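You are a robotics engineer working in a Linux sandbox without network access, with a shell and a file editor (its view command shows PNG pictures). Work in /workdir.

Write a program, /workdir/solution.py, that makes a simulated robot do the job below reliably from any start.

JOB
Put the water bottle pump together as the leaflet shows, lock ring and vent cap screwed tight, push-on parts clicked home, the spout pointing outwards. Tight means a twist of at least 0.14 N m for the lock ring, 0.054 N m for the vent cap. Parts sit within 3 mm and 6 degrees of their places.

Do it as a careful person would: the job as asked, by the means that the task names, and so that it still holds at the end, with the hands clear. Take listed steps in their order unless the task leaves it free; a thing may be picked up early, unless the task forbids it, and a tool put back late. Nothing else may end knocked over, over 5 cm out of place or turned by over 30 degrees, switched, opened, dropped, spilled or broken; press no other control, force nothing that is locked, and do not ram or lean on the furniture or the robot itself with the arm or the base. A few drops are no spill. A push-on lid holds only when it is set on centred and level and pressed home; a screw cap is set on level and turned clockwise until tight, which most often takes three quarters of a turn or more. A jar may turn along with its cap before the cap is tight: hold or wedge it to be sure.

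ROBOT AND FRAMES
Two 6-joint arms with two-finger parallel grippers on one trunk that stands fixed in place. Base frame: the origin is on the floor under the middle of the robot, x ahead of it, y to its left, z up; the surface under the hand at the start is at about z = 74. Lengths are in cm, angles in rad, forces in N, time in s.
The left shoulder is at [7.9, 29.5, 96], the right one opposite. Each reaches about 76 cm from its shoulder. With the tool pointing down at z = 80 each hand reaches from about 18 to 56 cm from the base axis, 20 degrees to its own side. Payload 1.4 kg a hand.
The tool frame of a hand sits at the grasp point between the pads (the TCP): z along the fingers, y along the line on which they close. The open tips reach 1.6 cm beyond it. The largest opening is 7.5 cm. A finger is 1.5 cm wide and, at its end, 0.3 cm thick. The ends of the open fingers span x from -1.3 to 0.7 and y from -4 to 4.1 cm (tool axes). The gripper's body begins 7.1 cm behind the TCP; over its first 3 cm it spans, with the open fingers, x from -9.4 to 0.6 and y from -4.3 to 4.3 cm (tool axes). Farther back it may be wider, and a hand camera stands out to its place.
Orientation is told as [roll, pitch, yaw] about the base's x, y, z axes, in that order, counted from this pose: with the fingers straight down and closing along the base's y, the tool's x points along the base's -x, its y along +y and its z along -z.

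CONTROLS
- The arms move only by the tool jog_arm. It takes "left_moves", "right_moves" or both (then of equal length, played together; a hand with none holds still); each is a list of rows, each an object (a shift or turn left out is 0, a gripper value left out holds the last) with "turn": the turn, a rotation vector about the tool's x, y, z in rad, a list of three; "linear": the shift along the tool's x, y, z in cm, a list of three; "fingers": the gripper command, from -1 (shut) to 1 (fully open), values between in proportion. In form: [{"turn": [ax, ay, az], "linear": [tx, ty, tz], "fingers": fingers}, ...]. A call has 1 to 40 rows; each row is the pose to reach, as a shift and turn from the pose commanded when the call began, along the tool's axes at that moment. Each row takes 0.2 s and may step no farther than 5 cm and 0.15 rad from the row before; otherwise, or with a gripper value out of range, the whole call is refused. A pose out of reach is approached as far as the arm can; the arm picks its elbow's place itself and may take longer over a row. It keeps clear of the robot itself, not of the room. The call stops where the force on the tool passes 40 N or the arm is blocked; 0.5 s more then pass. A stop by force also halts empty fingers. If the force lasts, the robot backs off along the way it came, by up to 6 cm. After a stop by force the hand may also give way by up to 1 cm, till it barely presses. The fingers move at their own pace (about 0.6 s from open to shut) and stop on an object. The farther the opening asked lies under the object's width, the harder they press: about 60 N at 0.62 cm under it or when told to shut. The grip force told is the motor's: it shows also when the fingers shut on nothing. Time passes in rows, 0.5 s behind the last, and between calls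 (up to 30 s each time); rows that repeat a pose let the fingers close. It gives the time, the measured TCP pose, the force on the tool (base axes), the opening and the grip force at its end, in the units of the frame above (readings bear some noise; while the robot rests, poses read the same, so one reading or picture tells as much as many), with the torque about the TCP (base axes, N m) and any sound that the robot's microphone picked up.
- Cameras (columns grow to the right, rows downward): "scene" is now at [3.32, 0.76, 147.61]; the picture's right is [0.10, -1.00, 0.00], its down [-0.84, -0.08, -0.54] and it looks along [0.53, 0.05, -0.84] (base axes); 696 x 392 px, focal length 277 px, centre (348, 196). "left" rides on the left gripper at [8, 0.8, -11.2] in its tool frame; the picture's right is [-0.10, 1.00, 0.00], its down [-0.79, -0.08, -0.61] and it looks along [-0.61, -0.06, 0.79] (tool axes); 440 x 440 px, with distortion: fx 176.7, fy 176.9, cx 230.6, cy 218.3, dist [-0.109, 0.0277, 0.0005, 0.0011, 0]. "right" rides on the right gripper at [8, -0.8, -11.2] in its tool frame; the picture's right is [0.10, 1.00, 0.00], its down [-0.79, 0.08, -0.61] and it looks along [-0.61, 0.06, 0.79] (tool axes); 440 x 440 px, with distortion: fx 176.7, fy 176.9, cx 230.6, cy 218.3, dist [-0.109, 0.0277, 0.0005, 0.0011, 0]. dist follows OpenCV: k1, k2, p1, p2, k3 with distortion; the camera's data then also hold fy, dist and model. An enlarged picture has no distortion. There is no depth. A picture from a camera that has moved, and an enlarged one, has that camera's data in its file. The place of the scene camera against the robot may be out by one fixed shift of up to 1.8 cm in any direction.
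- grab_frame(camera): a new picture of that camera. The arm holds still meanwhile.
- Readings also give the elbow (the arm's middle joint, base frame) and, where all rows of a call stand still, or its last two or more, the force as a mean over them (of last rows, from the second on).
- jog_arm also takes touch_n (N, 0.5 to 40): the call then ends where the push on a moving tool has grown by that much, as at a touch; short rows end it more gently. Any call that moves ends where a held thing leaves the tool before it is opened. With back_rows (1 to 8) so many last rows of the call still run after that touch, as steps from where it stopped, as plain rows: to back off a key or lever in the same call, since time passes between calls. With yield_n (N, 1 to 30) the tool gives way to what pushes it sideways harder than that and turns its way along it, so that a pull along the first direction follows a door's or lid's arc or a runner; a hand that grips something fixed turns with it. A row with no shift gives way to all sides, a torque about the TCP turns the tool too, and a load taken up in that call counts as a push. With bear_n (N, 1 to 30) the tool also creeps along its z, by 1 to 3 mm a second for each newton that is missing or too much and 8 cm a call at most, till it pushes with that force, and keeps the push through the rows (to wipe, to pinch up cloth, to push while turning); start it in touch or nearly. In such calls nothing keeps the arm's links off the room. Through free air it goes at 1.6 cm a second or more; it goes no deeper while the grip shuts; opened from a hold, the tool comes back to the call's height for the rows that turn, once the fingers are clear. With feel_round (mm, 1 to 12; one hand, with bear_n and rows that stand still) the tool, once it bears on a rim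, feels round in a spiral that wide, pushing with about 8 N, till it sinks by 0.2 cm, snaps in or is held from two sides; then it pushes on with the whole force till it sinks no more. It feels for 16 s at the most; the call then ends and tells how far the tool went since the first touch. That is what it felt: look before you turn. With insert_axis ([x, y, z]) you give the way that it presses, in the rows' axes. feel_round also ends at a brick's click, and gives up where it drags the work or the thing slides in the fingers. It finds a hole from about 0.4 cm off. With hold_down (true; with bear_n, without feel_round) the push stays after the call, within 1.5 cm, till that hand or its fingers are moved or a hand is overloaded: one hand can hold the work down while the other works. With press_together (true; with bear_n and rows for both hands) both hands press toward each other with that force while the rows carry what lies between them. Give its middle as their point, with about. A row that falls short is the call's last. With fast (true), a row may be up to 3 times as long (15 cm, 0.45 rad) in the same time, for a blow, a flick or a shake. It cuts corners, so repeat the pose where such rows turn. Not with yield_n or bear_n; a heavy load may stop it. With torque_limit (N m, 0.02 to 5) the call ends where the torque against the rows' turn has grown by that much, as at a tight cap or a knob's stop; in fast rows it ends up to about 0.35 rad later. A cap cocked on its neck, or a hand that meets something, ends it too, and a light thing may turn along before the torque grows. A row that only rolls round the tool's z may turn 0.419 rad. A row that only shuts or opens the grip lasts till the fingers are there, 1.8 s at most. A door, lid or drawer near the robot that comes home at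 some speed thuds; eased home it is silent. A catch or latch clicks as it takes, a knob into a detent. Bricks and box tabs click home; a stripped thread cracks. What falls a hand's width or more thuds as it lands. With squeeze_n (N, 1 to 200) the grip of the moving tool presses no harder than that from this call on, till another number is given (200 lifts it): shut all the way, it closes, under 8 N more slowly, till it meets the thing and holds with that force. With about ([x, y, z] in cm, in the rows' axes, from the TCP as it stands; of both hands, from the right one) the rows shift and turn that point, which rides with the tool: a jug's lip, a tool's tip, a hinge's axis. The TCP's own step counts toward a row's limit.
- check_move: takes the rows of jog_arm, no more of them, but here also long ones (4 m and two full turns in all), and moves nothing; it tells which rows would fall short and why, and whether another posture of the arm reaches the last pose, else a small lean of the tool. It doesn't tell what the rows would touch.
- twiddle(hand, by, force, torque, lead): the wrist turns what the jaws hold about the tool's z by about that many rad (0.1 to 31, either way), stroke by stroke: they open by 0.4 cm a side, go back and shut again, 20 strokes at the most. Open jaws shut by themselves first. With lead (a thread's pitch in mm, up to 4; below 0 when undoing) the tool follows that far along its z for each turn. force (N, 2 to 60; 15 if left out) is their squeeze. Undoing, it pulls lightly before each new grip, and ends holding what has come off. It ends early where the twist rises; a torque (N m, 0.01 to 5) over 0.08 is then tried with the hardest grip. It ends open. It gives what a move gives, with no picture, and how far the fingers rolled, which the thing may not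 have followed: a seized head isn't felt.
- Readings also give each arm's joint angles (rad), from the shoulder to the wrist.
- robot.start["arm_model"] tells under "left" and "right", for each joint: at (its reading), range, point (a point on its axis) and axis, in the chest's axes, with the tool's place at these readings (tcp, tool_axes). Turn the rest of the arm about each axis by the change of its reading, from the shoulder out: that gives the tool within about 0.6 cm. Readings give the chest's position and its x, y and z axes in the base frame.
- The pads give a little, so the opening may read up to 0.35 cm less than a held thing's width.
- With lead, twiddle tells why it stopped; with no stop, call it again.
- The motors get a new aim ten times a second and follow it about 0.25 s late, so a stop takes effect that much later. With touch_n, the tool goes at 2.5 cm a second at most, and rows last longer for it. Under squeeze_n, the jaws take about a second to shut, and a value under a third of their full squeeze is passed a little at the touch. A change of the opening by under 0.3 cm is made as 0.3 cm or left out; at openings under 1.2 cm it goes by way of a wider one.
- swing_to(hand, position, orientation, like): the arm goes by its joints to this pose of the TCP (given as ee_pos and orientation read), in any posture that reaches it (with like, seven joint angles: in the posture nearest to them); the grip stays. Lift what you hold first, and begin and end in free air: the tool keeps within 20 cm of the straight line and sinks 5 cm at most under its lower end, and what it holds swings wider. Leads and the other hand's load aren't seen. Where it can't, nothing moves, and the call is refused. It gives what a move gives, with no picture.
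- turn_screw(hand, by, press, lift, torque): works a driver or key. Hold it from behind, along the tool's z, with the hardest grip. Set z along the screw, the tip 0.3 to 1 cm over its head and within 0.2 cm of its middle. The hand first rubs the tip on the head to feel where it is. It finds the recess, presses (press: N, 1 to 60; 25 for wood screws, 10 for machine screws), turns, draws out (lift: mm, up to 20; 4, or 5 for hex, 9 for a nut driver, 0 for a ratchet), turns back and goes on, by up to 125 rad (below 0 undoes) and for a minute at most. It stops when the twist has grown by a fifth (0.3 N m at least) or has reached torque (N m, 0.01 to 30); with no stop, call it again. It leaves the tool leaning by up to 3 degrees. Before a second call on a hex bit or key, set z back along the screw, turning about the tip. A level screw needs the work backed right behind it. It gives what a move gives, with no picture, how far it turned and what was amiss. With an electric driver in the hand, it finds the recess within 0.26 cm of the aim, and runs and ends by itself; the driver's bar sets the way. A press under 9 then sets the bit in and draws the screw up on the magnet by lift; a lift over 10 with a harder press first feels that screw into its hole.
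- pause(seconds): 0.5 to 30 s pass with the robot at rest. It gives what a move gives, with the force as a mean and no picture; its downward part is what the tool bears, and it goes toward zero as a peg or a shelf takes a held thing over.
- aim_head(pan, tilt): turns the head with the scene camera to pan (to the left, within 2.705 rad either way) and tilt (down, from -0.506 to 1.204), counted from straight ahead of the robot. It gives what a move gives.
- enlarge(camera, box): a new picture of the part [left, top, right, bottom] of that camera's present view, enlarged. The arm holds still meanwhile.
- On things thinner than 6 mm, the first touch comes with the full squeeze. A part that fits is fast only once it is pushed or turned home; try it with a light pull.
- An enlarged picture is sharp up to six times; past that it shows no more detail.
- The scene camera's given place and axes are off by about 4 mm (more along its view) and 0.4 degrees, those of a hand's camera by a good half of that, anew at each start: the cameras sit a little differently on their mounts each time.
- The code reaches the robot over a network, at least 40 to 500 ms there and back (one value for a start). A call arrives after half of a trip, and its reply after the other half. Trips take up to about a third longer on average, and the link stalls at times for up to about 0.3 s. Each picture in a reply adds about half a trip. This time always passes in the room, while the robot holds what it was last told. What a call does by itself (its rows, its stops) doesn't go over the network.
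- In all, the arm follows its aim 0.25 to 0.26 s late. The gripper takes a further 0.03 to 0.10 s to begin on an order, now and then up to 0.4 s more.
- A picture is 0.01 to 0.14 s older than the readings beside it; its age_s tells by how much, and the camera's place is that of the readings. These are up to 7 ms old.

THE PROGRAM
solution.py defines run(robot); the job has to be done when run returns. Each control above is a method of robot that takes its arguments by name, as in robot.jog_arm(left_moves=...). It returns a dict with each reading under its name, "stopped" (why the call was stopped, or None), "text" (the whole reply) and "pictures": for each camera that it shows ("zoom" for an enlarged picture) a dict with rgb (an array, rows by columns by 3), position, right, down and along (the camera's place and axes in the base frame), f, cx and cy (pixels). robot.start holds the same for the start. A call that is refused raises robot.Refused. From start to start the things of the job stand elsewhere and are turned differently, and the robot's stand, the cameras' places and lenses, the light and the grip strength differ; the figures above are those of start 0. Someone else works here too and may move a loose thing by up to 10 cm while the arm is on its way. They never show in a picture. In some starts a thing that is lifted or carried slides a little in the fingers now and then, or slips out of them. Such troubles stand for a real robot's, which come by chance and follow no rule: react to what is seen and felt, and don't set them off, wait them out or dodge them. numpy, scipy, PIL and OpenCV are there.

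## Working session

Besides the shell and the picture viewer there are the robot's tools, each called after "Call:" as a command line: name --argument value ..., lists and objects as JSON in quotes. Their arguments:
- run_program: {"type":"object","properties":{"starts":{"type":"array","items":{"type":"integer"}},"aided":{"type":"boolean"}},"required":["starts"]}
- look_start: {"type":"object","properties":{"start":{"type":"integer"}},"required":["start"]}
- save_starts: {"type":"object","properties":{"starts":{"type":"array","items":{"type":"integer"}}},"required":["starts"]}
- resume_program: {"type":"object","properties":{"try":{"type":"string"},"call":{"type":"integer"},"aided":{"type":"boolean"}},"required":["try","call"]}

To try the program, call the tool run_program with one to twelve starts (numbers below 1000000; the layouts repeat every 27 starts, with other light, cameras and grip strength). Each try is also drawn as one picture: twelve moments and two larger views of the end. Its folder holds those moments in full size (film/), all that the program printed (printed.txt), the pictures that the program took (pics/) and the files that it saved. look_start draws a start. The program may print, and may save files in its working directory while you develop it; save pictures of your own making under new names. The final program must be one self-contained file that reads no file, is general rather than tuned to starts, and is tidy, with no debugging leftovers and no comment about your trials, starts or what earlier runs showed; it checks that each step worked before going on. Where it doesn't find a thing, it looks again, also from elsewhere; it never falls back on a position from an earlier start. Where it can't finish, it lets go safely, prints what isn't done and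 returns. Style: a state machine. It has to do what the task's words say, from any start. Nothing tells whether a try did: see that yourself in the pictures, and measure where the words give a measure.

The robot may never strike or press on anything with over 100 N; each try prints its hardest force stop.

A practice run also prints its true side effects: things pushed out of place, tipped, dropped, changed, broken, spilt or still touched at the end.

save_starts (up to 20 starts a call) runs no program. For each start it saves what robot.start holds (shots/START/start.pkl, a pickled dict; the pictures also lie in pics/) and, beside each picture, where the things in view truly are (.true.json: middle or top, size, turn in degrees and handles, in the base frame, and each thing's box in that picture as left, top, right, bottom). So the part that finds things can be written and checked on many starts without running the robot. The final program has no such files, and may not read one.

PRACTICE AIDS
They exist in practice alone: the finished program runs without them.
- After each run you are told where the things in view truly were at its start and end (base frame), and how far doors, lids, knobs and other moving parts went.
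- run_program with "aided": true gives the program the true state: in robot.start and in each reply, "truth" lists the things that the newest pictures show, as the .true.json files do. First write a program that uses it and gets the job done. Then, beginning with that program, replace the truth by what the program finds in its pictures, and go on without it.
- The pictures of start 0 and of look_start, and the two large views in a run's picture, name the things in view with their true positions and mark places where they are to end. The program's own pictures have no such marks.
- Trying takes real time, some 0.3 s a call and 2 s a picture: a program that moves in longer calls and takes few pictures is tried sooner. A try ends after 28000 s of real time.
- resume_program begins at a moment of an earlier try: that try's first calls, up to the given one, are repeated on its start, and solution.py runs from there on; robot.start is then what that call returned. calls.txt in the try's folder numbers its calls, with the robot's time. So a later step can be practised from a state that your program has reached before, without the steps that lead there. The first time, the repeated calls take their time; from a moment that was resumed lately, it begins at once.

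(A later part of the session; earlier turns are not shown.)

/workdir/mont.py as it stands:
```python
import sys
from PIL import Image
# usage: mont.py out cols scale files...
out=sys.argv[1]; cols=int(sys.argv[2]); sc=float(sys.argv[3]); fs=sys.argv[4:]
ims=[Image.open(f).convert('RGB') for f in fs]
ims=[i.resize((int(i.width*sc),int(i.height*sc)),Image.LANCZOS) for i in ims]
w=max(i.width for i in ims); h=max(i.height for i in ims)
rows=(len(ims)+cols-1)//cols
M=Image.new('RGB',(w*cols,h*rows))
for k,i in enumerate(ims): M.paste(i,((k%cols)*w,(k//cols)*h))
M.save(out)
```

```bash
cd /workdir && cat src/g_arm.py src/c_parts.py
```

```text
# ---------------------------------------------------------------- moving an arm
# The joints are soft springs with friction: a joint comes to rest a lag short of its aim.
# All moves are therefore made in joint space, with the aim led by that lag.

STIFFNESS = np.array([80, 80, 80, 10, 10, 10]) * 100.0          # N cm / rad
RUN_UP = np.array([0.008, 0.04, 0.018, 0.025, 0.025, 0.025])    # a joint is set finely from this far back
EASE = np.array([0.003, 0, 0.008, 0.017, 0.009, 0.008])         # and then its aim is eased off, so that it stays
HOVER = 0.03                                                    # the shoulder's turn for the last descent
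LAG = np.array([[7, 29, 11, 25, 20, 15], [7, 29, 23, 25, 20, 15]]) / 1000      # going back, going forward
MOST_LAG = np.array([15, 60, 45, 55, 50, 65]) / 1000
SHOULDER = np.arange(6) == 1
SLACK = np.array([0.0008, 0.0008, 0.001, 0.002, 0.002, 0.002])


class Setback(Exception):
    """Something didn't go as planned, and the step has to be taken up again."""


class Blocked(Setback):
    """An arm has met something."""


class Link:
    """The robot; every reply updates both arms, and a click that is heard is noted."""

    def __init__(self, robot):
        self.robot, self.arms, self.clicked = robot, [], False
        self.berth = 0.0        # more room between the arms, once the robot has found them too close

    def call(self, name, **arguments):
        reply = getattr(self.robot, name)(**arguments)
        if "left_ee_pos" in reply:
            self.clicked |= bool(re.search("heard:.*(snap|click)", reply["text"]))
            for arm in self.arms:
                arm.read(reply)
                if reply["stopped"]:        # a stop of either arm resets the commands of both
                    arm.lose_aim()
        return reply


class Arm:
    """An arm with its gripper and camera. q are the joints as read, aim as commanded, pose is the true tool pose."""

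    def __init__(self, link, side, belief):
        start = link.robot.start
        self.link, self.side, self.belief, self.chain = link, side, belief, Chain(start, side)
        self.sign = 1 if side == "left" else -1
        self.way = np.array([1, 1, 1, -1, 1, 1])
        self.lag = LAG.copy()
        # Joint offsets, backlash, sag, passing slack, the base's pose and the tool's.
        self.errors = np.r_[np.zeros(6), [-0.002, -0.001, -0.001, -0.004, -0.004, -0.004], np.zeros(21)]
        belief.start(self, variance([0.03] * 6, [0.002] * 6, [0.006] * 3, SLACK, [0.4] * 3, [0.008] * 3,
                                    [0.25] * 3, [0.006] * 3))
        self.q = self.aim = np.array(start[side + "_joint angles"])[REAL_JOINTS]
        self.read(start)
        self.aim, self.strain, self.aim_known = self.q.copy(), np.zeros(6), True
        self.load, self.grasp, self.held_width, self.mount_error = None, None, 0.0, np.eye(4)
        self.lens = {key: value for key, value in start["pictures"][side].items() if key != "rgb"}
        self.mount, self.wood = inv(self.reading) @ camera_frame(self.lens), np.zeros(3)
        self.home = np.array([-0.35, -0.15, 1.75, 1.2, np.pi / 2, 0])
        link.arms.append(self)

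    # ------------------------------------------------------------ where it is

    def read(self, reply):
        def own(name):
            return np.array(reply[f"{self.side}_{name}"], float)
        self.reading = pose(own("ee_pos"), Rotation.from_euler("xyz", own("orientation")).as_matrix() @ DOWN)
        q = self.chain.inverse(self.reading)
        coarse = own("joint angles")[REAL_JOINTS]
        q = coarse if q is None or abs(q - coarse).max() > 0.02 else q
        keep = np.ones(len(self.errors))
        keep[15:21] = np.exp(-np.sqrt(abs(q - self.q)))
        self.errors *= keep
        self.belief.fade(self, keep, variance(np.zeros(15), SLACK * np.sqrt(1 - keep[15:21] ** 2), np.zeros(12)))
        self.q, self.width, self.grip_force = q, float(own("width")), float(own("grip_force"))
        self.wrench = np.r_[own("ft_force"), 100 * own("ft_torque")]

    def joint_terms(self, q, play):
        """How the first 21 errors turn the joints."""
        pitch = np.cumsum(q[1:4])
        arms = np.sin(pitch + np.angle(self.chain.links)) * (1, 1, 0.8)
        sag = np.zeros((6, 3))
        sag[1:4] = np.diag(np.cumsum(arms[::-1])[::-1])
        return np.c_[np.eye(6), np.diag(play), sag, np.eye(6)]

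    def ends(self):
        base = pose(self.chain.points[0])
        return nudged(base, self.errors[21:27]) @ inv(base), nudged(np.eye(4), self.errors[27:])

    @property
    def play(self):
        return np.tanh((self.aim - self.q) / 0.006)

    def pose_at(self, q, play=None):
        base, tool = self.ends()
        return base @ self.chain.forward(q + self.joint_terms(q, self.way if play is None else play) @ self.errors[:21]) @ tool

    @property
    def pose(self):
        return self.pose_at(self.q, self.play)

    def joints_for(self, T, room=0.06):
        """The joints, as read, that put the tool at T; None if it can't get there."""
        base, tool = self.ends()
        q = self.chain.inverse(inv(base) @ T @ inv(tool))
        if q is not None:
            q = q - self.joint_terms(q, self.way) @ self.errors[:21]
            if self.chain.room(q) >= room:
                return q
        return None

    def terms(self, point):
        T = self.pose
        joints = self.chain.jacobian(self.q + self.errors[:6], point) @ self.joint_terms(self.q, self.play)
        return [(self, np.c_[joints, lever(self.chain.points[0], point), lever(T[:3, 3], point) @ twice(T[:3, :3])])]

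    def correct(self, step):
        self.errors += step

    def believed(self, told=None):
        """Where the hand's camera truly is, given where the robot says it is."""
        return self.pose @ inv(self.mount_error) @ (self.mount if told is None else inv(self.reading) @ told)

    def beads(self, q=None, width=None, own_view=False):
        """Spheres that cover the arm: the fingers first, then the hand and the links."""
        q, width = self.q if q is None else q, self.width if width is None else width
        T, points, _ = self.chain.unfold(q + self.joint_terms(q, self.way) @ self.errors[:21])
        base, tool = self.ends()
        fingers = FINGER_BEADS + (0, width / 2, 0, 0)
        lens = np.zeros((0, 4)) if own_view else [np.r_[self.mount[:3, 3], 1.8]]
        hand = np.vstack([fingers, fingers * (1, -1, 1, 1), HAND_BEADS, lens])
        links = [np.r_[points[i] + s * (points[i + 1] - points[i]), 4.2] for i in (1, 2) for s in (0.25, 0.5, 0.75, 1)]
        motor = points[4] + 2.5 * unit(points[4] - apply(T, self.chain.wrist_in_tool))
        links = np.array([*links, np.r_[motor, 3.3]])
        return np.vstack([np.c_[apply(base @ T @ tool, hand[:, :3]), hand[:, 3]],
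                          np.c_[apply(base, links[:, :3]), links[:, 3]]])

    def screens(self, own_view):
        """The arm as shapes that hide things from a camera."""
        T = self.pose
        rest = self.beads(own_view=own_view)[2 * len(FINGER_BEADS) + 12:]
        return [*[(FINGER_HULLS[s], T @ pose(s * self.width / 2 * EY)) for s in (-1, 1)], (PALM, T),
                ([Beads(rest)], np.eye(4))]

    # ------------------------------------------------------------ commands

    def run(self, aims, width=None, **options):
        """Takes the aim through these joint angles, a row or more for each."""
        path, last = [], self.aim
        for aim in aims:
            step = gap(self.chain.forward(aim), self.chain.forward(last))
            count = 1 + int(max(norm(step[:3]) / 3.6, norm(step[3:]) / 0.125, abs(aim - last).max() / 0.14))
            path += [last + (aim - last) * (i + 1) / count for i in range(count)]
            last = aim
        fingers = {} if width is None else {"fingers": float(np.clip(2 * width / OPENING - 1, -1, 1))}
        for first in range(0, len(path), 40):
            back = inv(self.chain.forward(self.aim))
            poses = [back @ self.chain.forward(aim) for aim in path[first:first + 40]]
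            rows = [{"linear": T[:3, 3].tolist(), "turn": rotvec(T[:3, :3]).tolist(), **fingers} for T in poses]
            self.aim = path[first:first + 40][-1].copy()
            reply = self.link.call("jog_arm", **{self.side + "_moves": rows}, **options)
            short = re.search(r"short by ([\d.]+) cm and ([\d.]+) rad", reply["text"])
            self.aim_known &= not short
            if reply["stopped"]:
                raise Blocked(f"the {self.side} arm {reply['stopped']}")
            if short and (float(short[1]) > 0.3 or float(short[2]) > 0.12):
                self.lose_aim()
                self.link.berth = min(self.link.berth + 0.6 * ("other arm" in reply["text"]), 1.8)
                raise Setback(f"the {self.side} arm fell {short[0]}")

    def lose_aim(self):
        self.aim, self.strain, self.aim_known = self.q.copy(), np.zeros(6), False

    def lead(self, way):
        """The lag of each joint when it goes that way."""
        return np.where(way > 0, self.lag[1], -self.lag[0]) * (way != 0)

    def learn_lag(self, aim, way):
        for j in np.flatnonzero(way):
            at = int(way[j] > 0), j
            self.lag[at] += 0.6 * (np.clip((aim[j] - self.q[j]) * way[j], LAG[at] / 3, MOST_LAG[j]) - self.lag[at])

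    def follow(self, path, width=None, strains=None, **options):
        """Takes the joints themselves through these angles; strains are their deflections by a push."""
        aims, last, mark = [], self.q, self.q
        lead = np.clip(self.aim - self.q - self.strain, -self.lag[0] - 0.005, self.lag[1] + 0.005)
        if path[0][1] < self.q[1] - 0.002 and lead[1] > -self.lag[0, 1] / 2 and strains is None:
            aims += [np.where(SHOULDER, self.q - self.lag[0], self.q + lead)] * 2       # or the hand would dip at first
        for q, strain in zip(path, strains or [np.zeros(6)] * len(path)):
            going = abs(q - mark) > 0.002
            lead, mark = np.where(going, self.lead(np.sign(q - mark)), lead), np.where(going, q, mark)
            if abs(q - last).max() > 0.12:
                aims.append(last + lead + 0.15 * (q - last))
            aims.append(q + lead + strain)
            last, self.strain = q, strain
        self.run(aims, width, **options)

    def strain_for(self, q, point, force):
        """The deflection of the joints that pushes down at point with this force."""
        return -force * self.chain.jacobian(q + self.errors[:6], point)[2] / STIFFNESS

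    def find_aim(self):
        """After a stop the commanded pose is in doubt; a move to an absolute pose, in free air, settles it."""
        if not self.aim_known or self.chain.bend(self.q) < 0 or (abs(self.aim - self.q) > MOST_LAG + 0.02).any():
            self.lose_aim()
            self.aim[1:4] += max(0.3 - self.chain.bend(self.q), 0) * np.array([-0.6, 1, -0.4])
            T = self.chain.forward(self.aim)
            reply = self.link.call("swing_to", hand=self.side, position=T[:3, 3].tolist(),
                                   orientation=Rotation.from_matrix(T[:3, :3] @ DOWN).as_euler("xyz").tolist(),
                                   like=np.insert(self.aim, 2, 0).tolist())
            self.aim_known = not reply["stopped"]

    def line(self, T, step=1.2):
        """The joints along the straight way from here to T; None if part of it is out of reach."""
        here = self.pose
        d = gap(T, here)
        count = 1 + int(max(norm(d[:3]) / step, norm(d[3:]) / 0.1))
        path = [self.joints_for(nudged(here, d * (i + 1) / count), room=0.03) for i in range(count)]
        return None if any(q is None for q in path) else path

    def slide_to(self, T, width=None, step=1.2, **options):
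        path = self.line(T, step)
        if path is None:
            raise Setback(f"the {self.side} arm can't go straight there")
        self.follow(path, width, **options)

    def eased(self):
        """The aim, taken back so far that no joint is about to slip."""
        return self.q + np.clip(self.aim - self.q, EASE - LAG[0] - (0, 0, 0.003, 0, 0, 0), LAG[1] - EASE)

    def set_joints(self, target, chosen):
        """Sets the chosen joints finely: each steps back and comes up from its usual side."""
        way = self.way * chosen
        behind = (target - self.q) * way > np.minimum(RUN_UP, 0.025)
        back = np.where(behind, self.q + self.lead(way), target - way * RUN_UP + self.lead(-way))
        back = np.where(chosen, back, self.eased())
        end = np.where(chosen, target + self.lead(way), self.eased())
        self.run([back, back, back, (back + end) / 2, end, end, end, end - way * EASE])
        self.learn_lag(end, way)

    def nearest(self, T, point, chosen, weights):
        """The joints that come nearest to T when only the chosen ones turn, and the weighted miss at point."""
        local, q = apply(inv(T), point), self.q.copy()
        play = np.where(chosen, self.way, self.play)
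        for _ in range(4):
            here = self.pose_at(q, play)
            miss = weights * np.r_[point - apply(here, local), gap(T, here)[3:]]
            J = weights[:, None] * self.chain.jacobian(q + self.errors[:6], apply(here, local))[:, chosen]
            q[chosen] += np.linalg.lstsq(J, miss, rcond=None)[0]
        return q, miss

    def hover(self, T, point, within=0.08, tilt=0.02, turn=0.05, height=HOVER):
        """Stands so that the shoulder alone, coming down, takes the tool to T. Tells if it had to move."""
        weights = 1 / np.array([within, within, within, tilt, tilt, turn])
        for attempt in range(8):
            for joints, enough in (([1], 1.0), ([0, 1, 3], 0.7), ([0, 1, 3, 4, 5], 0.7), (range(6), np.inf)):
                chosen = np.isin(range(6), joints)
                q, miss = self.nearest(T, point, chosen, weights)
                if max(norm(miss[:3]), norm(miss[3:5]), abs(miss[5])) < enough * (1 + 0.1 * attempt):
                    break
            if abs(q - self.q).max() > 0.35 or self.chain.room(q) < 0.02 or self.chain.bend(q) < 0.15:
                raise Setback(f"the {self.side} arm can't be set there")
            q[1] -= height
            chosen &= abs(q - self.q) > 0.0004
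            chosen[1] = abs(q[1] - self.q[1]) > 0.3 * height
            if not chosen.any():
                return attempt > 0
            if attempt >= 3 and (abs(q - self.q) > 0.8 * RUN_UP).sum() >= 2:
                self.aim_known = False
                raise Setback(f"the {self.side} arm doesn't go where it is sent")
            self.set_joints(q, chosen)
        return True

    def descend(self, T, point):
        """Comes down from hovering, by the shoulder alone, till point is at its height or touches."""
        def missing():
            return self.nearest(T, point, SHOULDER, np.array([0, 0, 1, 0, 0, 0]))[0][1] - self.q[1]

        end = np.where(SHOULDER, self.q + missing() + max(self.lag[1, 1], 0.024), self.eased())
        self.run([self.eased(), (self.eased() + end) / 2, end])
        for _ in range(2):
            if missing() > 0.003:
                self.run([self.aim + SHOULDER * (missing() + 0.002)])

    def sink(self, T, point, depth):
        """Goes straight down the line of T by depth, by the shoulder and the wrist alone."""
        top = apply(self.pose @ inv(T), point)[2] - point[2]
        moving, weights = np.isin(range(6), [1, 3]), np.array([1, 1, 3, 0, 0, 0])
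        heights = top - np.linspace(0, depth, 1 + int(np.ceil(depth / 0.3)))[1:]
        self.follow([self.nearest(lifted(T, h), point + h * EZ, moving, weights)[0] for h in heights])

    def bear(self, point, force):
        """Pushes straight down at point, from where it is, and keeps pushing."""
        rest = self.q + self.lead(self.way) * (0, 1, 0, 0.5, 0, 0)
        self.strain = self.strain_for(self.q, point, force)
        self.run([rest + share * self.strain for share in (0.2, 0.4, 0.6, 0.8, 0.9, 1, 1, 1)])

    def rub(self, point, force):
        """Pushes down at point and stirs it in a growing spiral; the soft wrist takes up most of the stirring."""
        moving, weights = np.isin(range(6), [0, 3]), np.array([1, 1, 0, 0, 0, 0])
        shifts = [(0.15 + 0.018 * i) * heading(i * np.pi / 4) for i in range(28)] + [np.zeros(3)] * 3
        path = [self.nearest(pose(shift) @ self.pose, point + shift, moving, weights)[0] for shift in shifts]
        self.follow(path, strains=[self.strain_for(self.q, point, force)] * len(path))
        self.relax()

    def draw(self, shift, force):
        """Pushes down with the fingertips and slides them slowly by shift."""
        path = self.line(pose(shift) @ self.pose, step=0.15)
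        if path is None:
            raise Setback(f"the {self.side} arm can't go straight there")
        self.bear(apply(self.pose, TIP * EZ), force)
        self.follow(path, strains=[self.strain_for(q, apply(self.pose_at(q), TIP * EZ), force) for q in path])
        self.relax()

    def relax(self, width=None):
        strain, self.strain = self.strain, np.zeros(6)
        self.run([self.q + share * strain for share in (0.7, 0.35, 0)], width)

    def circle(self, centre, lean, yaw, press=0.0):
        """Turns the hand slowly to this yaw, its fingertips round centre, pressing down meanwhile, and lets it settle."""
        turn = wrap(yaw - tool_yaw(self.pose))
        yaws = np.linspace(yaw - turn, yaw, 2 + int(abs(turn) / 0.05))[1:]
        path = [self.joints_for(tip_at(centre, tool_axes(y, lean)), 0.03) for y in (*yaws, yaw, yaw)]
        if any(q is None for q in path):
            raise Setback(f"the {self.side} arm can't turn there")
        self.follow(path, strains=[self.strain_for(q, centre, press * min(1, (i + 1) / 2)) for i, q in enumerate(path)])

    def open(self, width):
        """Eases off first, since fingers that open under a push jam on what they touch."""
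        self.relax()
        with contextlib.suppress(Blocked):
            return self.run([self.aim] * 2, min(width, OPENING))
        self.run([self.aim] * 2, min(width, OPENING))

    def shut(self, force):
        self.run([self.aim] * 3, 0, squeeze_n=force)


# ---------------------------------------------------------------- the parts of the pump
# A part's frame has its origin in the middle of its foot and z up as it sits in the pump.
# The body's x runs along its outlet arm, the spout's x along its tube.

OUTLET, VENT = 5.03, -4.83
DISH_FLOOR = 0.4
NECK, PUMP_TOP = 5.79, 12.0     # the heights of the body's rim and of the bellows' stem
BELLOWS_TOP = 6.0               # the height of the bellows' shoulder
LIP, LIP_RADIUS = 1.55, 1.91    # the height and the inner radius of the lock ring's lip
TUBE = 2.02 * EZ        # where the spout's tube meets its axis
TIPPED = rot(EY * np.pi / 2)


class Kind:
    """What is known of a part beforehand.

    colour: log(red / green) and log(blue / green), less those of the table top.
    bulk: upright cylinders (x, foot, top, radius) that enclose it.
    width, hold, squeeze: the grip's width, the height of the TCP over its foot, and the grip's force.
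    play: how much wider the fingers open to go round it.
    seat: its place in the body's frame. entry: the height over that at which it first engages.
    facing: the hand's yaws in the body's frame that keep clear of the pump, each with its leeway.
    brace: the end of the pump (1 outlet, -1 vent) that the other hand holds meanwhile; lean keeps clear of that hand.
    thread: how far it sinks while it is screwed on.
    lying: its other resting poses.
    """

    def __init__(self, name, colour, shape, bulk, width, hold, squeeze=30, play=1.8, seat=(0, 0, 0), entry=0.0,
                 facing=((0, np.pi),), brace=0, lean=0.0, thread=0.0, lying=(), round_=True):
        self.name, self.colour, self.shape, self.bulk = name, np.array(colour), shape, np.array(bulk, float)
        self.width, self.hold, self.squeeze, self.seat, self.entry = width, hold, squeeze, pose(seat), entry
        self.facing, self.brace, self.lean, self.thread = facing, brace, lean, thread
        self.play, self.lying, self.round = play, list(lying), round_
        rim = np.array([heading(a) for a in np.arange(12) * np.pi / 6])
        self.skin = np.vstack([r * rim + (x, 0, z) for x, z0, z1, r in bulk
                               for z in np.linspace(z0, z1, 2 + int((z1 - z0) / 1.5))])
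        self.middle = (self.skin.min(0) + self.skin.max(0)) / 2
        self.radius = np.linalg.norm(self.skin - self.middle, axis=1).max()
        self.height, self.across = self.skin[:, 2].max(), np.ptp(self.skin[:, 1])

    def allows(self, yaw):
        return any(abs(wrap(yaw - middle)) <= leeway for middle, leeway in self.facing)


def on_side(height, slope=0.0):
    return pose(height * EZ, rot(EY * slope) @ TIPPED)


def on_head(height):
    return pose(height * EZ, DOWN)


BODY = Kind(
    "pump body", (-0.165, 0.115),
    [Turned([(0, 0, 0), (3.42, 0, .5), (3.22, 2.57, 1), (2.47, 3.39, .6), (2.47, 5.68, .5), (2.4, 5.79, .5),
             (2.16, 5.79, .3), (2.09, 5.67, .7), (2.09, 3.96, .7), (.84, 3.96, .7), (.84, 5.39, 1), (.69, 5.39, .6),
             (.44, 5.08, 1), (.44, 3, 0), (0, 3, 0)]),
     Turned([(.46, 3.37, .4), (.46, 4.59, .5), (.32, 4.8, .5), (0, 4.8, 0)], pose(OUTLET * EX)),
     Turned([(.36, 3.16, .2), (.36, 4.2, .2), (.28, 4.32, .4), (0, 4.32, 0)], pose(VENT * EX), outline=0.3),
     *rounded_bar(2, 5.9, .88, 1.39, 3.37, .3), *rounded_bar(-2, -5.59, .77, 1.78, 3.16, .3)],
    [(0, 0, 2.9, 3.4), (0, 2.9, 5.8, 2.47), (3.9, 1.4, 3.4, .9), (OUTLET, 1.4, 3.4, 1), (OUTLET, 3.4, 4.8, .46),
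     (-3.8, 1.8, 3.2, .8), (VENT, 1.8, 3.2, .9), (VENT, 3.2, 4.4, .4)],
    width=4.9, hold=5.6, facing=((0, 0.3), (np.pi, 0.3)), round_=False)
SEAL = Kind(
    "seal ring", (0.55, -0.05),
    [Turned([(1.2, 0, 0), (1.9, 0, .2), (2, .1, .5), (2, .7, .8), (1.9, .8, .4), (1.2, .8, .4), (1.1, .7, .8),
             (1.1, .1, .6), (1.2, 0, 0)])],
    [(0, 0, .8, 2)], width=4.0, hold=1.85, squeeze=3, seat=(0, 0, 4.0), entry=1.6)
BALL = Kind(
    "valve ball", (-0.55, -0.08), [Ball((0, 0, .8), .8)],
    [(0, 0, 1.6, .8)], width=1.6, hold=2.05, squeeze=12, play=1.2, seat=(0, 0, 5.01))
DISH = Kind(
    "dish", (-0.17, 0.11),
    [Turned([(0, 0, 0), (1.9, 0, 0), (2.7, .92, .7), (2.6, 1.05, .7), (0, DISH_FLOOR, 0)], outline=0)],
    [(0, 0, 1.05, 2.7)], width=5.4, hold=2.0)
CAGE = Kind(
    "valve cage", (-0.02, -0.57),
    [Turned([(.9, 0, 0), (1.29, 0, .6), (1.29, .8, .4), (1.2, .81, 0), (1.2, 2.19, 0), (1.29, 2.2, .4),
             (1.29, 2.5, .3), (1.2, 2.6, .8), (0, 2.6, 0)])],
    [(0, 0, 2.6, 1.3)], width=2.58, hold=3.1, seat=(0, 0, 4.85), entry=0.6, lying=[on_side(1.29), on_head(2.6)])
BELLOWS = Kind(
    "bellows", (-0.28, 0.225),
    [Turned([(0, 0, 0), (2.01, 0, .5), (2.01, .96, 1), (1.3, .97, 0),
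             *[corner for i in range(6) for corner in ((1.3, 1.13 + .81 * i, 0), (1.86, 1.535 + .81 * i, .6))],
             (1.59, 5.99, .5), (.9, 6.2, .6), (.9, 7, .8), (.72, 7.2, .6), (0, 7.2, 0)])],
    [(0, 0, 1, 2.02), (0, 1, 6, 1.86), (0, 6, 7.2, .9)],
    width=3.7, hold=3.7, squeeze=12, seat=(0, 0, 4.8), entry=2.3, lying=[on_side(2.03, 0.035)])
RING = Kind(
    "lock ring", (0.11, 0.52),
    [Turned([(2.5, 0, 0), (2.9, 0, .5), (2.9, 1.78, 0), (2.835, 1.88, 1), (1.91, 1.88, 1), (1.91, 1.55, .5),
             (2.5, 1.54, 0), (2.5, 0, 0)], outline=0.6)],
    [(0, 0, 1.9, 2.9)], width=5.8, hold=2.15, squeeze=60, seat=(0, 0, 4.36), entry=4.3,
    brace=1, thread=0.9, lying=[on_side(2.9), on_head(1.88)])
CAP = Kind(
    "vent cap", (0.23, -0.37),
    [Turned([(0, 0, 0), (1.1, 0, .5), (1.1, 1.5, 0), (1.05, 1.6, 1), (0, 1.6, 0)], outline=0.6)],
    [(0, 0, 1.6, 1.1)], width=2.2, hold=2.05, seat=(VENT, 0, 3.2), entry=1.0,
    facing=((np.pi, 0.55),), brace=1, lean=-0.2, thread=0.4, lying=[on_side(1.1), on_head(1.6)])
PIPE = Kind(
    "riser pipe", (-0.17, 0.12),
    [Turned([(0, 1.4, 0), (.49, 1.39, 0), (.49, .1, .4), (.6, 0, .5), (.955, 0, 1), (.955, 1.6, .6), (.705, 1.8, .8),
             (.705, 4.8, .8), (.465, 4.81, .3), (.465, 5.8, .4), (.31, 6, .6), (0, 6, 0)])],
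    [(0, 0, 1.7, .96), (0, 1.7, 4.8, .71), (0, 4.8, 6, .47)],
    width=1.41, hold=4.9, seat=(OUTLET, 0, 3.38), entry=1.25, facing=((0, 0.7),), brace=-1,
    lying=[on_side(1.08, 0.078)])
SPOUT = Kind(
    "spout", (-0.45, 0.42),
    [Turned([(0, 1.4, 0), (.48, 1.39, 0), (.48, .15, .3), (.62, 0, .5), (.955, 0, 1), (.955, 2.62, .6),
             (.71, 2.82, .5), (0, 2.82, 0)]),
     Turned([(.5, 0, 0), (.5, 6.05, 0)], pose(TUBE, TIPPED)),
     Turned([(0, 0, 0), (.52, 0, 1), (.61, 2.38, .3), (.44, 2.64, .5), (0, 2.64, 0)], pose(6.05 * EX))],
    [(0, 0, 2.82, .96), (1.7, 1.5, 2.5, .5), (3, 1.5, 2.5, .5), (4.4, 1.5, 2.5, .5), (6.05, 0, 2.64, .6)],
    width=1.91, hold=2.3, seat=(OUTLET, 0, 8.18), entry=1.05, brace=-1, lean=0.14, round_=False,
    lying=[pose(0.955 * EZ, rot(EY * 0.057) @ rot(EX * s * np.pi / 2)) for s in (1, -1)])
TOP = Kind(
    "press top", (-0.62, 0.485),
    [Turned([(0, 0, 0), (2.6, 0, .6), (2.6, 1.5, 1), (2.1, 1.95, .6), (.85, 1.95, 1), (.68, 1.95, 1), (.28, 1.95, 1),
             (0, 1.95, 0)])],
    [(0, 0, 1.95, 2.6)], width=5.2, hold=1.9, seat=(0, 0, 11.0), entry=0.85,
    facing=((0, 0.8), (np.pi, 0.8)), lying=[on_side(2.6), on_head(1.95)])
STEPS = [SEAL, BALL, CAGE, BELLOWS, RING, CAP, PIPE, SPOUT, TOP]


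# ---------------------------------------------------------------- the hand, in its tool frame

OPENING = 7.5
TIP = 1.6
FINGER = np.array([(1.45, -0.55, 0.3), (0.4, -1.5, 0.48), (-1.25, -2.8, 0.76), (-3, -5.2, 1.4), (-4.4, -7.5, 1.95),
                   (-5.4, -9.4, 2.35), (-6.5, -9.4, 2.35)])     # z, far edge in x, thickness
FINGER_EDGE = 0.7                                               # the edge on the camera's side
FINGERTIPS = [Wire([(-2.74, s * 3.8, -1.23), (-.52, s * 3.75, 1.37), (.64, s * 3.75, 1.37), (.64, s * 4.01, 1.37),
                    (.64, s * 4.49, -1.25), (.64, s * 5.17, -3.2)]) for s in (-1, 1)]
FINGER_HULLS = {s: [Hull([(x, s * y, z + 0.05) for z, far, thick in rows for x in (far - 0.07, FINGER_EDGE + 0.03)
                          for y in (-0.05, thick + 0.07)]) for rows in (FINGER[:3], FINGER[2:])] for s in (-1, 1)}
PALM = [Hull([(x, y, z) for x in (-9.4, 0.7) for y in (-4.2, 4.2) for z in (-8.5, -6.1)])]
FINGER_BEADS = np.array([(x, t / 2, min(z + 0.15, TIP - t / 2), t / 2) for z, far, t in FINGER[:-1]
                         for x in np.linspace(far + t / 2, FINGER_EDGE - t / 2, 2 + int(-far / 1.3))])
HAND_BEADS = np.array([*[(x, y, -7.4, 1.3) for x in (-8.2, -5.7, -3.2, -0.6) for y in (-3, 0, 3)],
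                       (-4.4, 0, -10.5, 3.2), (-4.4, 0, -13.5, 3.2), (-8.2, 0, -9.5, 1.5), (-4.4, 0, -16.6, 4.2),
                       (1, 0, -11, 0.7), (3, 0, -11, 0.7), (5, 0, -11, 0.7)])
PLATE_CORNER = np.array([17.3, 44, 86.2])       # of the plate that carries the arms, in the base frame
PLATE = [Hull([PLATE_CORNER * (x, y, 1) - z * EZ for x in (-1, 1) for y in (-1, 1) for z in (0, 3)])]
BULKY_BEADS = len(HAND_BEADS) + 10      # those of the hand, its camera and the arm's links
```

```bash
cd /workdir && cat cl.sh; W=190 ./cl.sh 047_start40 1140 1330 | cut -c1-190 | head -120
```

```text
#!/bin/bash
# usage: cl.sh RUN [from] [to] : compact log
grep -v "None stops so far: [0-9]*\(, the hardest at [0-9]* N\)\?$" runs/$1/log.txt | awk -v a=${2:-0} -v b=${3:-99999} '{n=substr($1,2)+0} /Traceback/{exit} n>=a&&n<=b' | grep -vE "${DROP:-  fit#|let_go|  hover|STATE (survey|fetch)|station|  descend}" | sed -E 's/^\[([0-9]+) [0-9]+\] +/\1 /; s/ real [0-9]+//; s/the readings are from after the stop//; s/the commanded pose is now the measured one//' | cut -c1-${W:-150} | awk '/ stroke /{printf "%s ",$NF; s=1; next}{if(s)print ""; s=0; print}'
1151 hand_over left
1155 take spout right 0.00
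1169 STATE fit spout
1169 hold left spout
1182 engage right 
1182 land right 
1184 TROUBLE Setback("the spout can't be seen in the hand") look < land < engage < set_on < fit
1184 STATE recover spout
1194 put_away right
1194 put_down right 
1210 take spout right 0.00
1219 STATE fit spout
1219 hold left spout
1231 engage right 
1231 land right 
1233 TROUBLE Setback("the spout can't be seen in the hand") look < land < engage < set_on < fit
1233 STATE recover spout
1243 put_away right
1243 put_down right 
1259 search spout   -> False
1259 seek spout
1266 search spout   -> False
1268 search spout   -> False
1270 search spout   -> False
1272 search spout   -> False
1277 search spout    -> False
1280 search spout   -> False
1284 search spout    -> False
1288 search spout    -> False
1289 TROUBLE Setback('the spout is nowhere to be seen') survey
1289 STATE recover spout
1294 search spout   -> False
1294 seek spout
1301 search spout   -> True
1302 move spout 
1302 move spout 
1302 move spout 
1302 drag spout
1302 TROUBLE Setback('no way to bring the spout') drag < bring < fetch
1302 STATE recover spout
1307 search spout   -> False
1307 seek spout
1314 search spout   -> True
1315 move spout 
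1315 move spout 
1315 move spout 
1315 drag spout
1315 TROUBLE Setback('no way to bring the spout') drag < bring < fetch
```

```bash
cd /workdir && DROP='let_go|station' W=190 ./cl.sh 047_start40 1145 1260 | head -120; ls runs/047_start40/ | head -20; ls runs/047_start40/pics | tail -5; cat ovs.sh
```

```text
1147 hover l 3 calls; miss [-0.02 -0.    0.01] [-0.3 -0.4  0.2] up 35 lag [  7  22  -3 -15 -11  -7]
1149 descend [-0.03  0.17 -0.19  0.42  0.52 -0.22] F [-4.  2.  3.  1.  9.  2.]
1151 hand_over left
1152 fit#376 l spout 0.84 223 [-0.11  0.18  0.07] [0.2 0.3 0. ]
1154 fit#377 l spout 0.90 214 [ 0.18 -0.22 -0.04] [-0.5 -0.3  0.4]
1155 fit#378 s spout 0.87 169 [ 0.   -0.16 -0.05] [0.8 0.4 0.2]
1155 take spout right 0.00
1157 fit#379 r spout 0.75 202 [-0.02 -0.12  0.27] [0.1 0.1 0.2]
1160 hover r 2 calls; miss [ 0.19  0.03 -0.02] [-0.2  0.2 -0.1] up 27 lag [  3  20   5 -18   8   6]
1161 fit#380 r spout 0.75 250 [ 0.03 -0.03  0.19] [0.1 0.2 0.5]
1163 hover r 2 calls; miss [-0.01 -0.1   0.01] [-0.7  0.5  0.2] up 21 lag [  3  15   5 -17   7   4]
1164 descend [-0.05  0.12 -0.1   0.51 -0.45 -0.12] F [ 0. -0.  2. -5.  8.  3.]
1169 STATE fit spout
1169 hold left spout
1172 fit#381 l pump body 0.70 606 [-0.03 -0.18 -0.09] [-0.1  0.1  0. ]
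1174 hover l 1 calls; miss [-0.19 -0.09  0.03] [ 0.3  0.1 -0.4] up 33 lag [ 12  23  -3 -16  12   8]
1175 fit#382 l pump body 0.70 340 [0.14 0.06 0.01] [0.1 0.  0.5]
1176 hover l 1 calls; miss [0.08 0.07 0.  ] [ 0.2 -0.  -0. ] up 30 lag [  7  22  -2 -16   9   5]
1178 descend [-0.1  -0.07 -0.03 -0.16 -0.02  0.04] F [-3.  4.  6.  2.  4. -7.]
1182 engage right 
1182 land right 
1183 fit#383 r pump body 0.51 348 [-0.01  0.01  0.07] [0.2 0.4 1.6]
1184 fit#384 r spout 0.27 249 [0.12 0.2  0.11] [ 3.1  1.7 -2.8]
1184 TROUBLE Setback("the spout can't be seen in the hand") look < land < engage < set_on < fit
1184 STATE recover spout
1192 fit#385 s pump body 0.76 721 [ 0.03 -0.03  0.04] [-0.3  0.3 -2.9]
1193 fit#386 s dish 0.72 120 [-0.02 -0.    0.02] [ 0.  -0.1 -0. ]
1194 fit#387 s press top 0.87 191 [-0.01  0.    0.01] [-0.1 -0.1  0. ]
1194 put_away right
1194 put_down right 
1196 fit#388 r spout 0.78 230 [0.56 0.09 0.06] [-0.  -5.1  4.9]
1199 hover r 2 calls; miss [-0.14 -0.09  0.1 ] [ 0.2 -0.   0. ] up 38 lag [ 2 17  0 -9 10  5]
1201 descend [ 0.13 -0.   -0.07 -0.13  0.01 -0.08] F [-5. -0.  5.  5. -8.  2.]
1205 STATE survey spout
1207 fit#389 s pump body 0.76 721 [-0.03 -0.01  0.03] [-0.3  0.3 -0.2]
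1208 fit#390 s dish 0.72 120 [-0.02 -0.    0.02] [ 0.  -0.1 -0. ]
1209 fit#391 s press top 0.86 191 [-0.    0.    0.01] [-0.1 -0.1  0. ]
1210 fit#392 s spout 0.80 140 [-0.41  0.1  -0.04] [-0.1  0.1  0.4]
1210 STATE fetch spout
1210 take spout right 0.00
1212 fit#393 r spout 0.81 232 [ 0.03 -0.1  -0.09] [-0.2 -0.2  0.1]
1214 hover r 1 calls; miss [ 0.    0.17 -0.01] [-0.1 -0.4  0.3] up 26 lag [ 8 19 10 -7 11  6]
1215 fit#394 r spout 0.78 289 [ 0.04  0.05 -0.03] [-0.1 -0.3  0.3]
1216 hover r 1 calls; miss [ 0.05 -0.06 -0.03] [-0.  -0.6 -0. ] up 26 lag [  5  18  12 -13  11   6]
1217 descend [-0.17  0.07 -0.03 -0.1   0.78  0.03] F [-1. -1.  2.  6. -2.  4.]
1219 STATE fit spout
1219 hold left spout
1222 fit#395 l pump body 0.71 605 [ 0.   -0.21 -0.07] [-0.1  0.1 -0.2]
1224 hover l 1 calls; miss [ 0.05  0.01 -0.01] [0.2 0.4 0.1] up 29 lag [  7  23  -7 -16  11   7]
1225 fit#396 l pump body 0.70 347 [ 0.1   0.08 -0.02] [ 0.1 -0.   0.3]
1226 hover l 1 calls; miss [-0.05  0.03  0.03] [0.3 0.4 0. ] up 32 lag [  8  21  -4 -13  11   7]
1227 descend [ 0.1   0.04  0.03 -0.35 -0.44  0.07] F [-3.  3.  6.  8.  8. -4.]
1231 engage right 
1231 land right 
1232 fit#397 r pump body 0.49 361 [-0.02 -0.06  0.05] [ 0.1  0.6 -0.4]
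1233 fit#398 r spout 0.33 235 [-0.24  0.5  -0.07] [11.9  8.5 -2.2]
1233 TROUBLE Setback("the spout can't be seen in the hand") look < land < engage < set_on < fit
1233 STATE recover spout
1241 fit#399 s pump body 0.78 719 [0.03 0.03 0.03] [-0.3  0.1 -1. ]
1242 fit#400 s dish 0.72 120 [-0.02 -0.    0.02] [ 0.  -0.1 -0. ]
1243 fit#401 s press top 0.87 191 [-0.    0.    0.01] [-0.1 -0.1  0. ]
1243 put_away right
1243 put_down right 
1245 fit#402 r spout 0.23 235 [ 1.02 -0.27  0.17] [2.7 2.4 1.7]
1248 hover r 2 calls; miss [-0.13  0.01  0.08] [0.2 0.1 0.4] up 26 lag [ 7 20 -5 -6 10  5]
1250 descend [ 0.2  -0.02  0.06 -0.15 -0.25 -0.33] F [-3.  0.  4.  2. 13.  4.]
1254 STATE survey spout
1256 fit#403 s pump body 0.77 719 [-0.02 -0.01  0.03] [-0.3  0.1 -0.1]
1257 fit#404 s dish 0.72 120 [-0.02 -0.    0.02] [ 0.  -0.1 -0. ]
1258 fit#405 s press top 0.87 191 [-0.    0.    0.01] [-0.1 -0.1  0. ]
1259 search spout   -> False
1259 seek spout
calls.txt
cp
film
film.png
log.txt
ov
pics
printed.txt
rec.pkl
solution.py
944_zoom.png
946_zoom.json
946_zoom.png
949_zoom.json
949_zoom.png
#!/bin/bash
# usage: ovs.sh RUN from to [cols] [scale] [regex]: overlays of calls from..to
f=$(awk -v a=$2 -v b=$3 '{n=substr($1,2)+0} n>=a&&n<=b' runs/$1/log.txt | grep -E "fit#.*${6:-}" | grep -o 'fit#[0-9]*' | cut -c5- | while read i; do printf "runs/$1/ov/%03d.jpg " $i; done)
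python mont.py tmp/m.png ${4:-5} ${5:-0.8} $f
```

```bash
cd /workdir && ./ovs.sh 047_start40 1155 1245 5 1.0 spout; cat off.py; cat src/d_fit.py
```

```text
import glob,os
_src=''.join(open(f).read() for f in sorted(glob.glob('/workdir/src/*.py')))+open('/workdir/exp/dev.py').read()
exec(compile(_src,'all','exec'),globals())
os.makedirs('/workdir/tmp/o',exist_ok=True); os.chdir('/workdir/tmp/o'); D=Dev()
def parked(H):
    for a in H.arms: a.q=a.home.copy(); a.aim=a.q.copy(); a.width=7.5
import json
def zoom_of(run,n,_c={}):
    if run not in _c:
        calls=[int(l.split()[0]) for l in open('/workdir/runs/%s/calls.txt'%run) if 'enlarge' in l]
        _c[run]=dict(zip(calls,sorted(glob.glob('/workdir/runs/%s/pics/*_zoom.png'%run),key=lambda f:int(f.split('/')[-1].split('_')[0]))))
    p=_c[run][n][:-4]; j=json.load(open(p+'.json')); j['rgb']=cv2.imread(p+'.png')[:,:,::-1]; return View(j)

# ---------------------------------------------------------------- fitting shapes to pictures

def camera_frame(picture):
    axes = np.array([picture["right"], picture["down"], picture["along"]], float).T
    return pose(picture["position"], Rotation.from_matrix(axes).as_matrix())


class View:
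    """An undistorted picture with its camera."""

    def __init__(self, picture):
        self.frame = self.told = camera_frame(picture)
        self.f, self.centre = float(picture["f"]), np.array([picture["cx"], picture["cy"]], float) - 0.5
        self.rgb = np.ascontiguousarray(picture["rgb"])
        self.size = np.array(self.rgb.shape[1::-1])
        r, g, b = cv2.split(cv2.GaussianBlur(self.rgb.astype(np.float32), (0, 0), 0.8))
        self.planes = cv2.merge([(r + g + b) / 3, 1.2 * (r - g), 1.2 * (b - g)])

    @property
    def eye(self):
        return self.frame[:3, 3]

    def project(self, points):
        c = apply(inv(self.frame), points)
        return self.centre + self.f * c[..., :2] / np.maximum(c[..., 2:], 1e-3)

    def ray(self, pixel):
        return self.frame[:3, :3] @ unit(np.r_[(np.asarray(pixel) - self.centre) / self.f, 1])

    def on_plane(self, pixel, z):
        d = self.ray(pixel)
        return self.eye + d * (z - self.eye[2]) / min(d[2], -1e-3)

    def inside(self, pixels, margin=2):
        return ((pixels > margin) & (pixels < self.size - 1 - margin)).all(-1)

    def sample(self, image, pixels):
        return cv2.remap(image, pixels.astype(np.float32), None, cv2.INTER_LINEAR, borderMode=cv2.BORDER_REPLICATE)


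class Outline:
    """The visible edges of some things in a view, and how they move with the first thing's pose."""

    def __init__(self, view, things, screens=(), spacing=5.0):
        origin = things[0][1][:3, 3]
        step = spacing * norm(view.eye - origin) / view.f
        rows = []
        for shape, T in things:
            e = np.vstack([piece.edges(apply(inv(T), view.eye), step) for piece in shape])
            R = T[:3, :3]
            rows.append(np.c_[apply(T, e[:, :3]), e[:, 3:6] @ R.T, e[:, 6:9] @ R.T, e[:, 9]])
        e = np.vstack(rows)
        e = e[view.inside(view.project(e[:, :3]))]
        e = e[~hidden([*things, *screens], e[:, :3] + 0.025 * e[:, 6:9], view.eye)]
        self.points, self.weight = e[:, :3], e[:, 9]
        self.pixels = view.project(self.points)
        t = view.project(self.points + 0.01 * e[:, 3:6]) - self.pixels
        self.along = t / np.maximum(np.linalg.norm(t, axis=1, keepdims=True), 1e-9)
        self.across = np.c_[self.along[:, 1], -self.along[:, 0]]
        depth = apply(inv(view.frame), self.points)[:, 2:]
        g = np.c_[view.f * self.across, -((self.pixels - view.centre) * self.across).sum(1)] / depth
        g = g @ view.frame[:3, :3].T
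        self.jacobian = np.c_[g, np.cross(self.points - origin, g)]

    def find_edges(self, view, reach, keep=5):
        """For each point, the offsets across the outline of the clearest edges, and their clearness."""
        s = np.arange(-reach - 2, reach + 3)
        line = self.pixels[:, None] + s[None, :, None] * self.across[:, None]
        profile = sum(view.sample(view.planes, line + k * self.along[:, None]) for k in (-1.5, 0, 1.5)) / 3
        g = np.linalg.norm(profile[:, 2:] - profile[:, :-2], axis=2) / 2
        left, mid, right = g[:, :-2], g[:, 1:-1], g[:, 2:]
        contrast = mid / (0.02 * profile[:, 2:-2, 0] + 1.2)
        clear = np.where((mid > left) & (mid >= right), contrast ** 2 / (1 + contrast ** 2), 0)
        clear *= np.sqrt(mid / (ndimage.maximum_filter1d(g, 9, axis=1)[:, 1:-1] + 1e-6))
        offset = s[2:-2] + 0.5 * (right - left) / np.maximum(2 * mid - left - right, 1e-6)
        best = np.argsort(-clear, axis=1)[:, :keep]
        return np.take_along_axis(np.clip(offset, -reach, reach), best, 1), np.take_along_axis(clear, best, 1)


class Fit:
    """A fitted pose, the share of the outline that lies on edges, and the pose's information matrix."""

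    def __init__(self, T, score, count, info):
        self.T, self.score, self.count, self.info = T, score, count, info


def spread(shift, tilt, turn=None, axis=EZ):
    """The information matrix of a pose known to within a shift, a tilt of the axis and a turn about it."""
    info = np.zeros((6, 6))
    info[:3, :3] = np.diag(np.ones(3) / np.square(shift))
    along = np.outer(axis, axis)
    info[3:, 3:] = (np.eye(3) - along) / tilt ** 2 + along / (tilt if turn is None else turn) ** 2
    return info


def refine(view, things, T, prior, screens=(), blurs=(5, 2.5, 1.3, 0.9), expected=None):
    """Fits things, given as (shape, pose in the first one's frame), to the picture's edges from pose T."""
    expected = T if expected is None else expected
    fit = Fit(T, 0.0, 0, np.zeros((6, 6)))
    for blur in blurs:
        line = Outline(view, [(shape, T @ at) for shape, at in things], screens)
        if len(line.points) < 10:
            return Fit(T, 0.0, 0, np.zeros((6, 6)))
        offset, clear = line.find_edges(view, int(2.5 * blur) + 2)
        J, d, off = line.jacobian, np.zeros(6), gap(T, expected)
        for sigma in blur * np.array([1.2, 1, 1, 0.8, 0.8, 0.7, 0.7]):
            miss = offset - (J @ d)[:, None]
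            p = clear * np.exp(-0.5 * (miss / sigma) ** 2)
            total = p.sum(1) + 1e-9
            w = line.weight * total / (total + 0.25) / (4 * sigma ** 2)
            info = J.T @ (w[:, None] * J)
            d += np.linalg.solve(info + prior, J.T @ (w * (p * miss).sum(1) / total) - prior @ (off + d))
        T = nudged(T, d)
        near = (clear * np.exp(-0.5 * ((offset - (J @ d)[:, None]) / 1.2) ** 2)).max(1)
        fit = Fit(T, float(near @ line.weight / line.weight.sum()), len(near), info)
    return fit


def slide(view, things, T, reach, screens=(), count=3):
    """The poses within reach of T, across the line of sight, at which the outline meets most edges."""
    line = Outline(view, [(shape, T @ at) for shape, at in things], screens)
    if len(line.points) < 10:
        return []
    if not hasattr(view, "directed"):
        small = cv2.GaussianBlur(view.planes, (0, 0), 1.0)
        gx, gy = (cv2.Sobel(small, cv2.CV_32F, *o, ksize=1) / 2 for o in ((1, 0), (0, 1)))
        level = (0.02 * small[..., 0] + 1.2) ** 2
        xx, xy, yy = ((a * b).sum(2) / level for a, b in ((gx, gx), (gx, gy), (gy, gy)))
        view.directed = [cv2.GaussianBlur(m / (1 + xx + yy), (0, 0), 1.5)[::2, ::2] for m in (xx - yy, 2 * xy)]
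    depth = apply(inv(view.frame), T[:3, 3])[2]
    n = int(np.clip(reach * view.f / depth / 2, 2, 100))
    a, b = (np.pad(m, n) for m in view.directed)
    total = np.zeros((2 * n + 1, 2 * n + 1), np.float32)
    for (u, v), (nx, ny), w in zip((line.pixels / 2).round().astype(int), line.across, line.weight):
        window = np.s_[v:v + 2 * n + 1, u:u + 2 * n + 1]
        total += w * (nx * nx - ny * ny) * a[window] + w * 2 * nx * ny * b[window]
    peaks = np.argwhere(total == ndimage.maximum_filter(total, 7))
    peaks = peaks[np.argsort(-total[tuple(peaks.T)])][:count]
    return [nudged(T, np.r_[view.frame[:3, :2] @ (2.0 * (p[::-1] - n)) * depth / view.f, 0, 0, 0]) for p in peaks]
```

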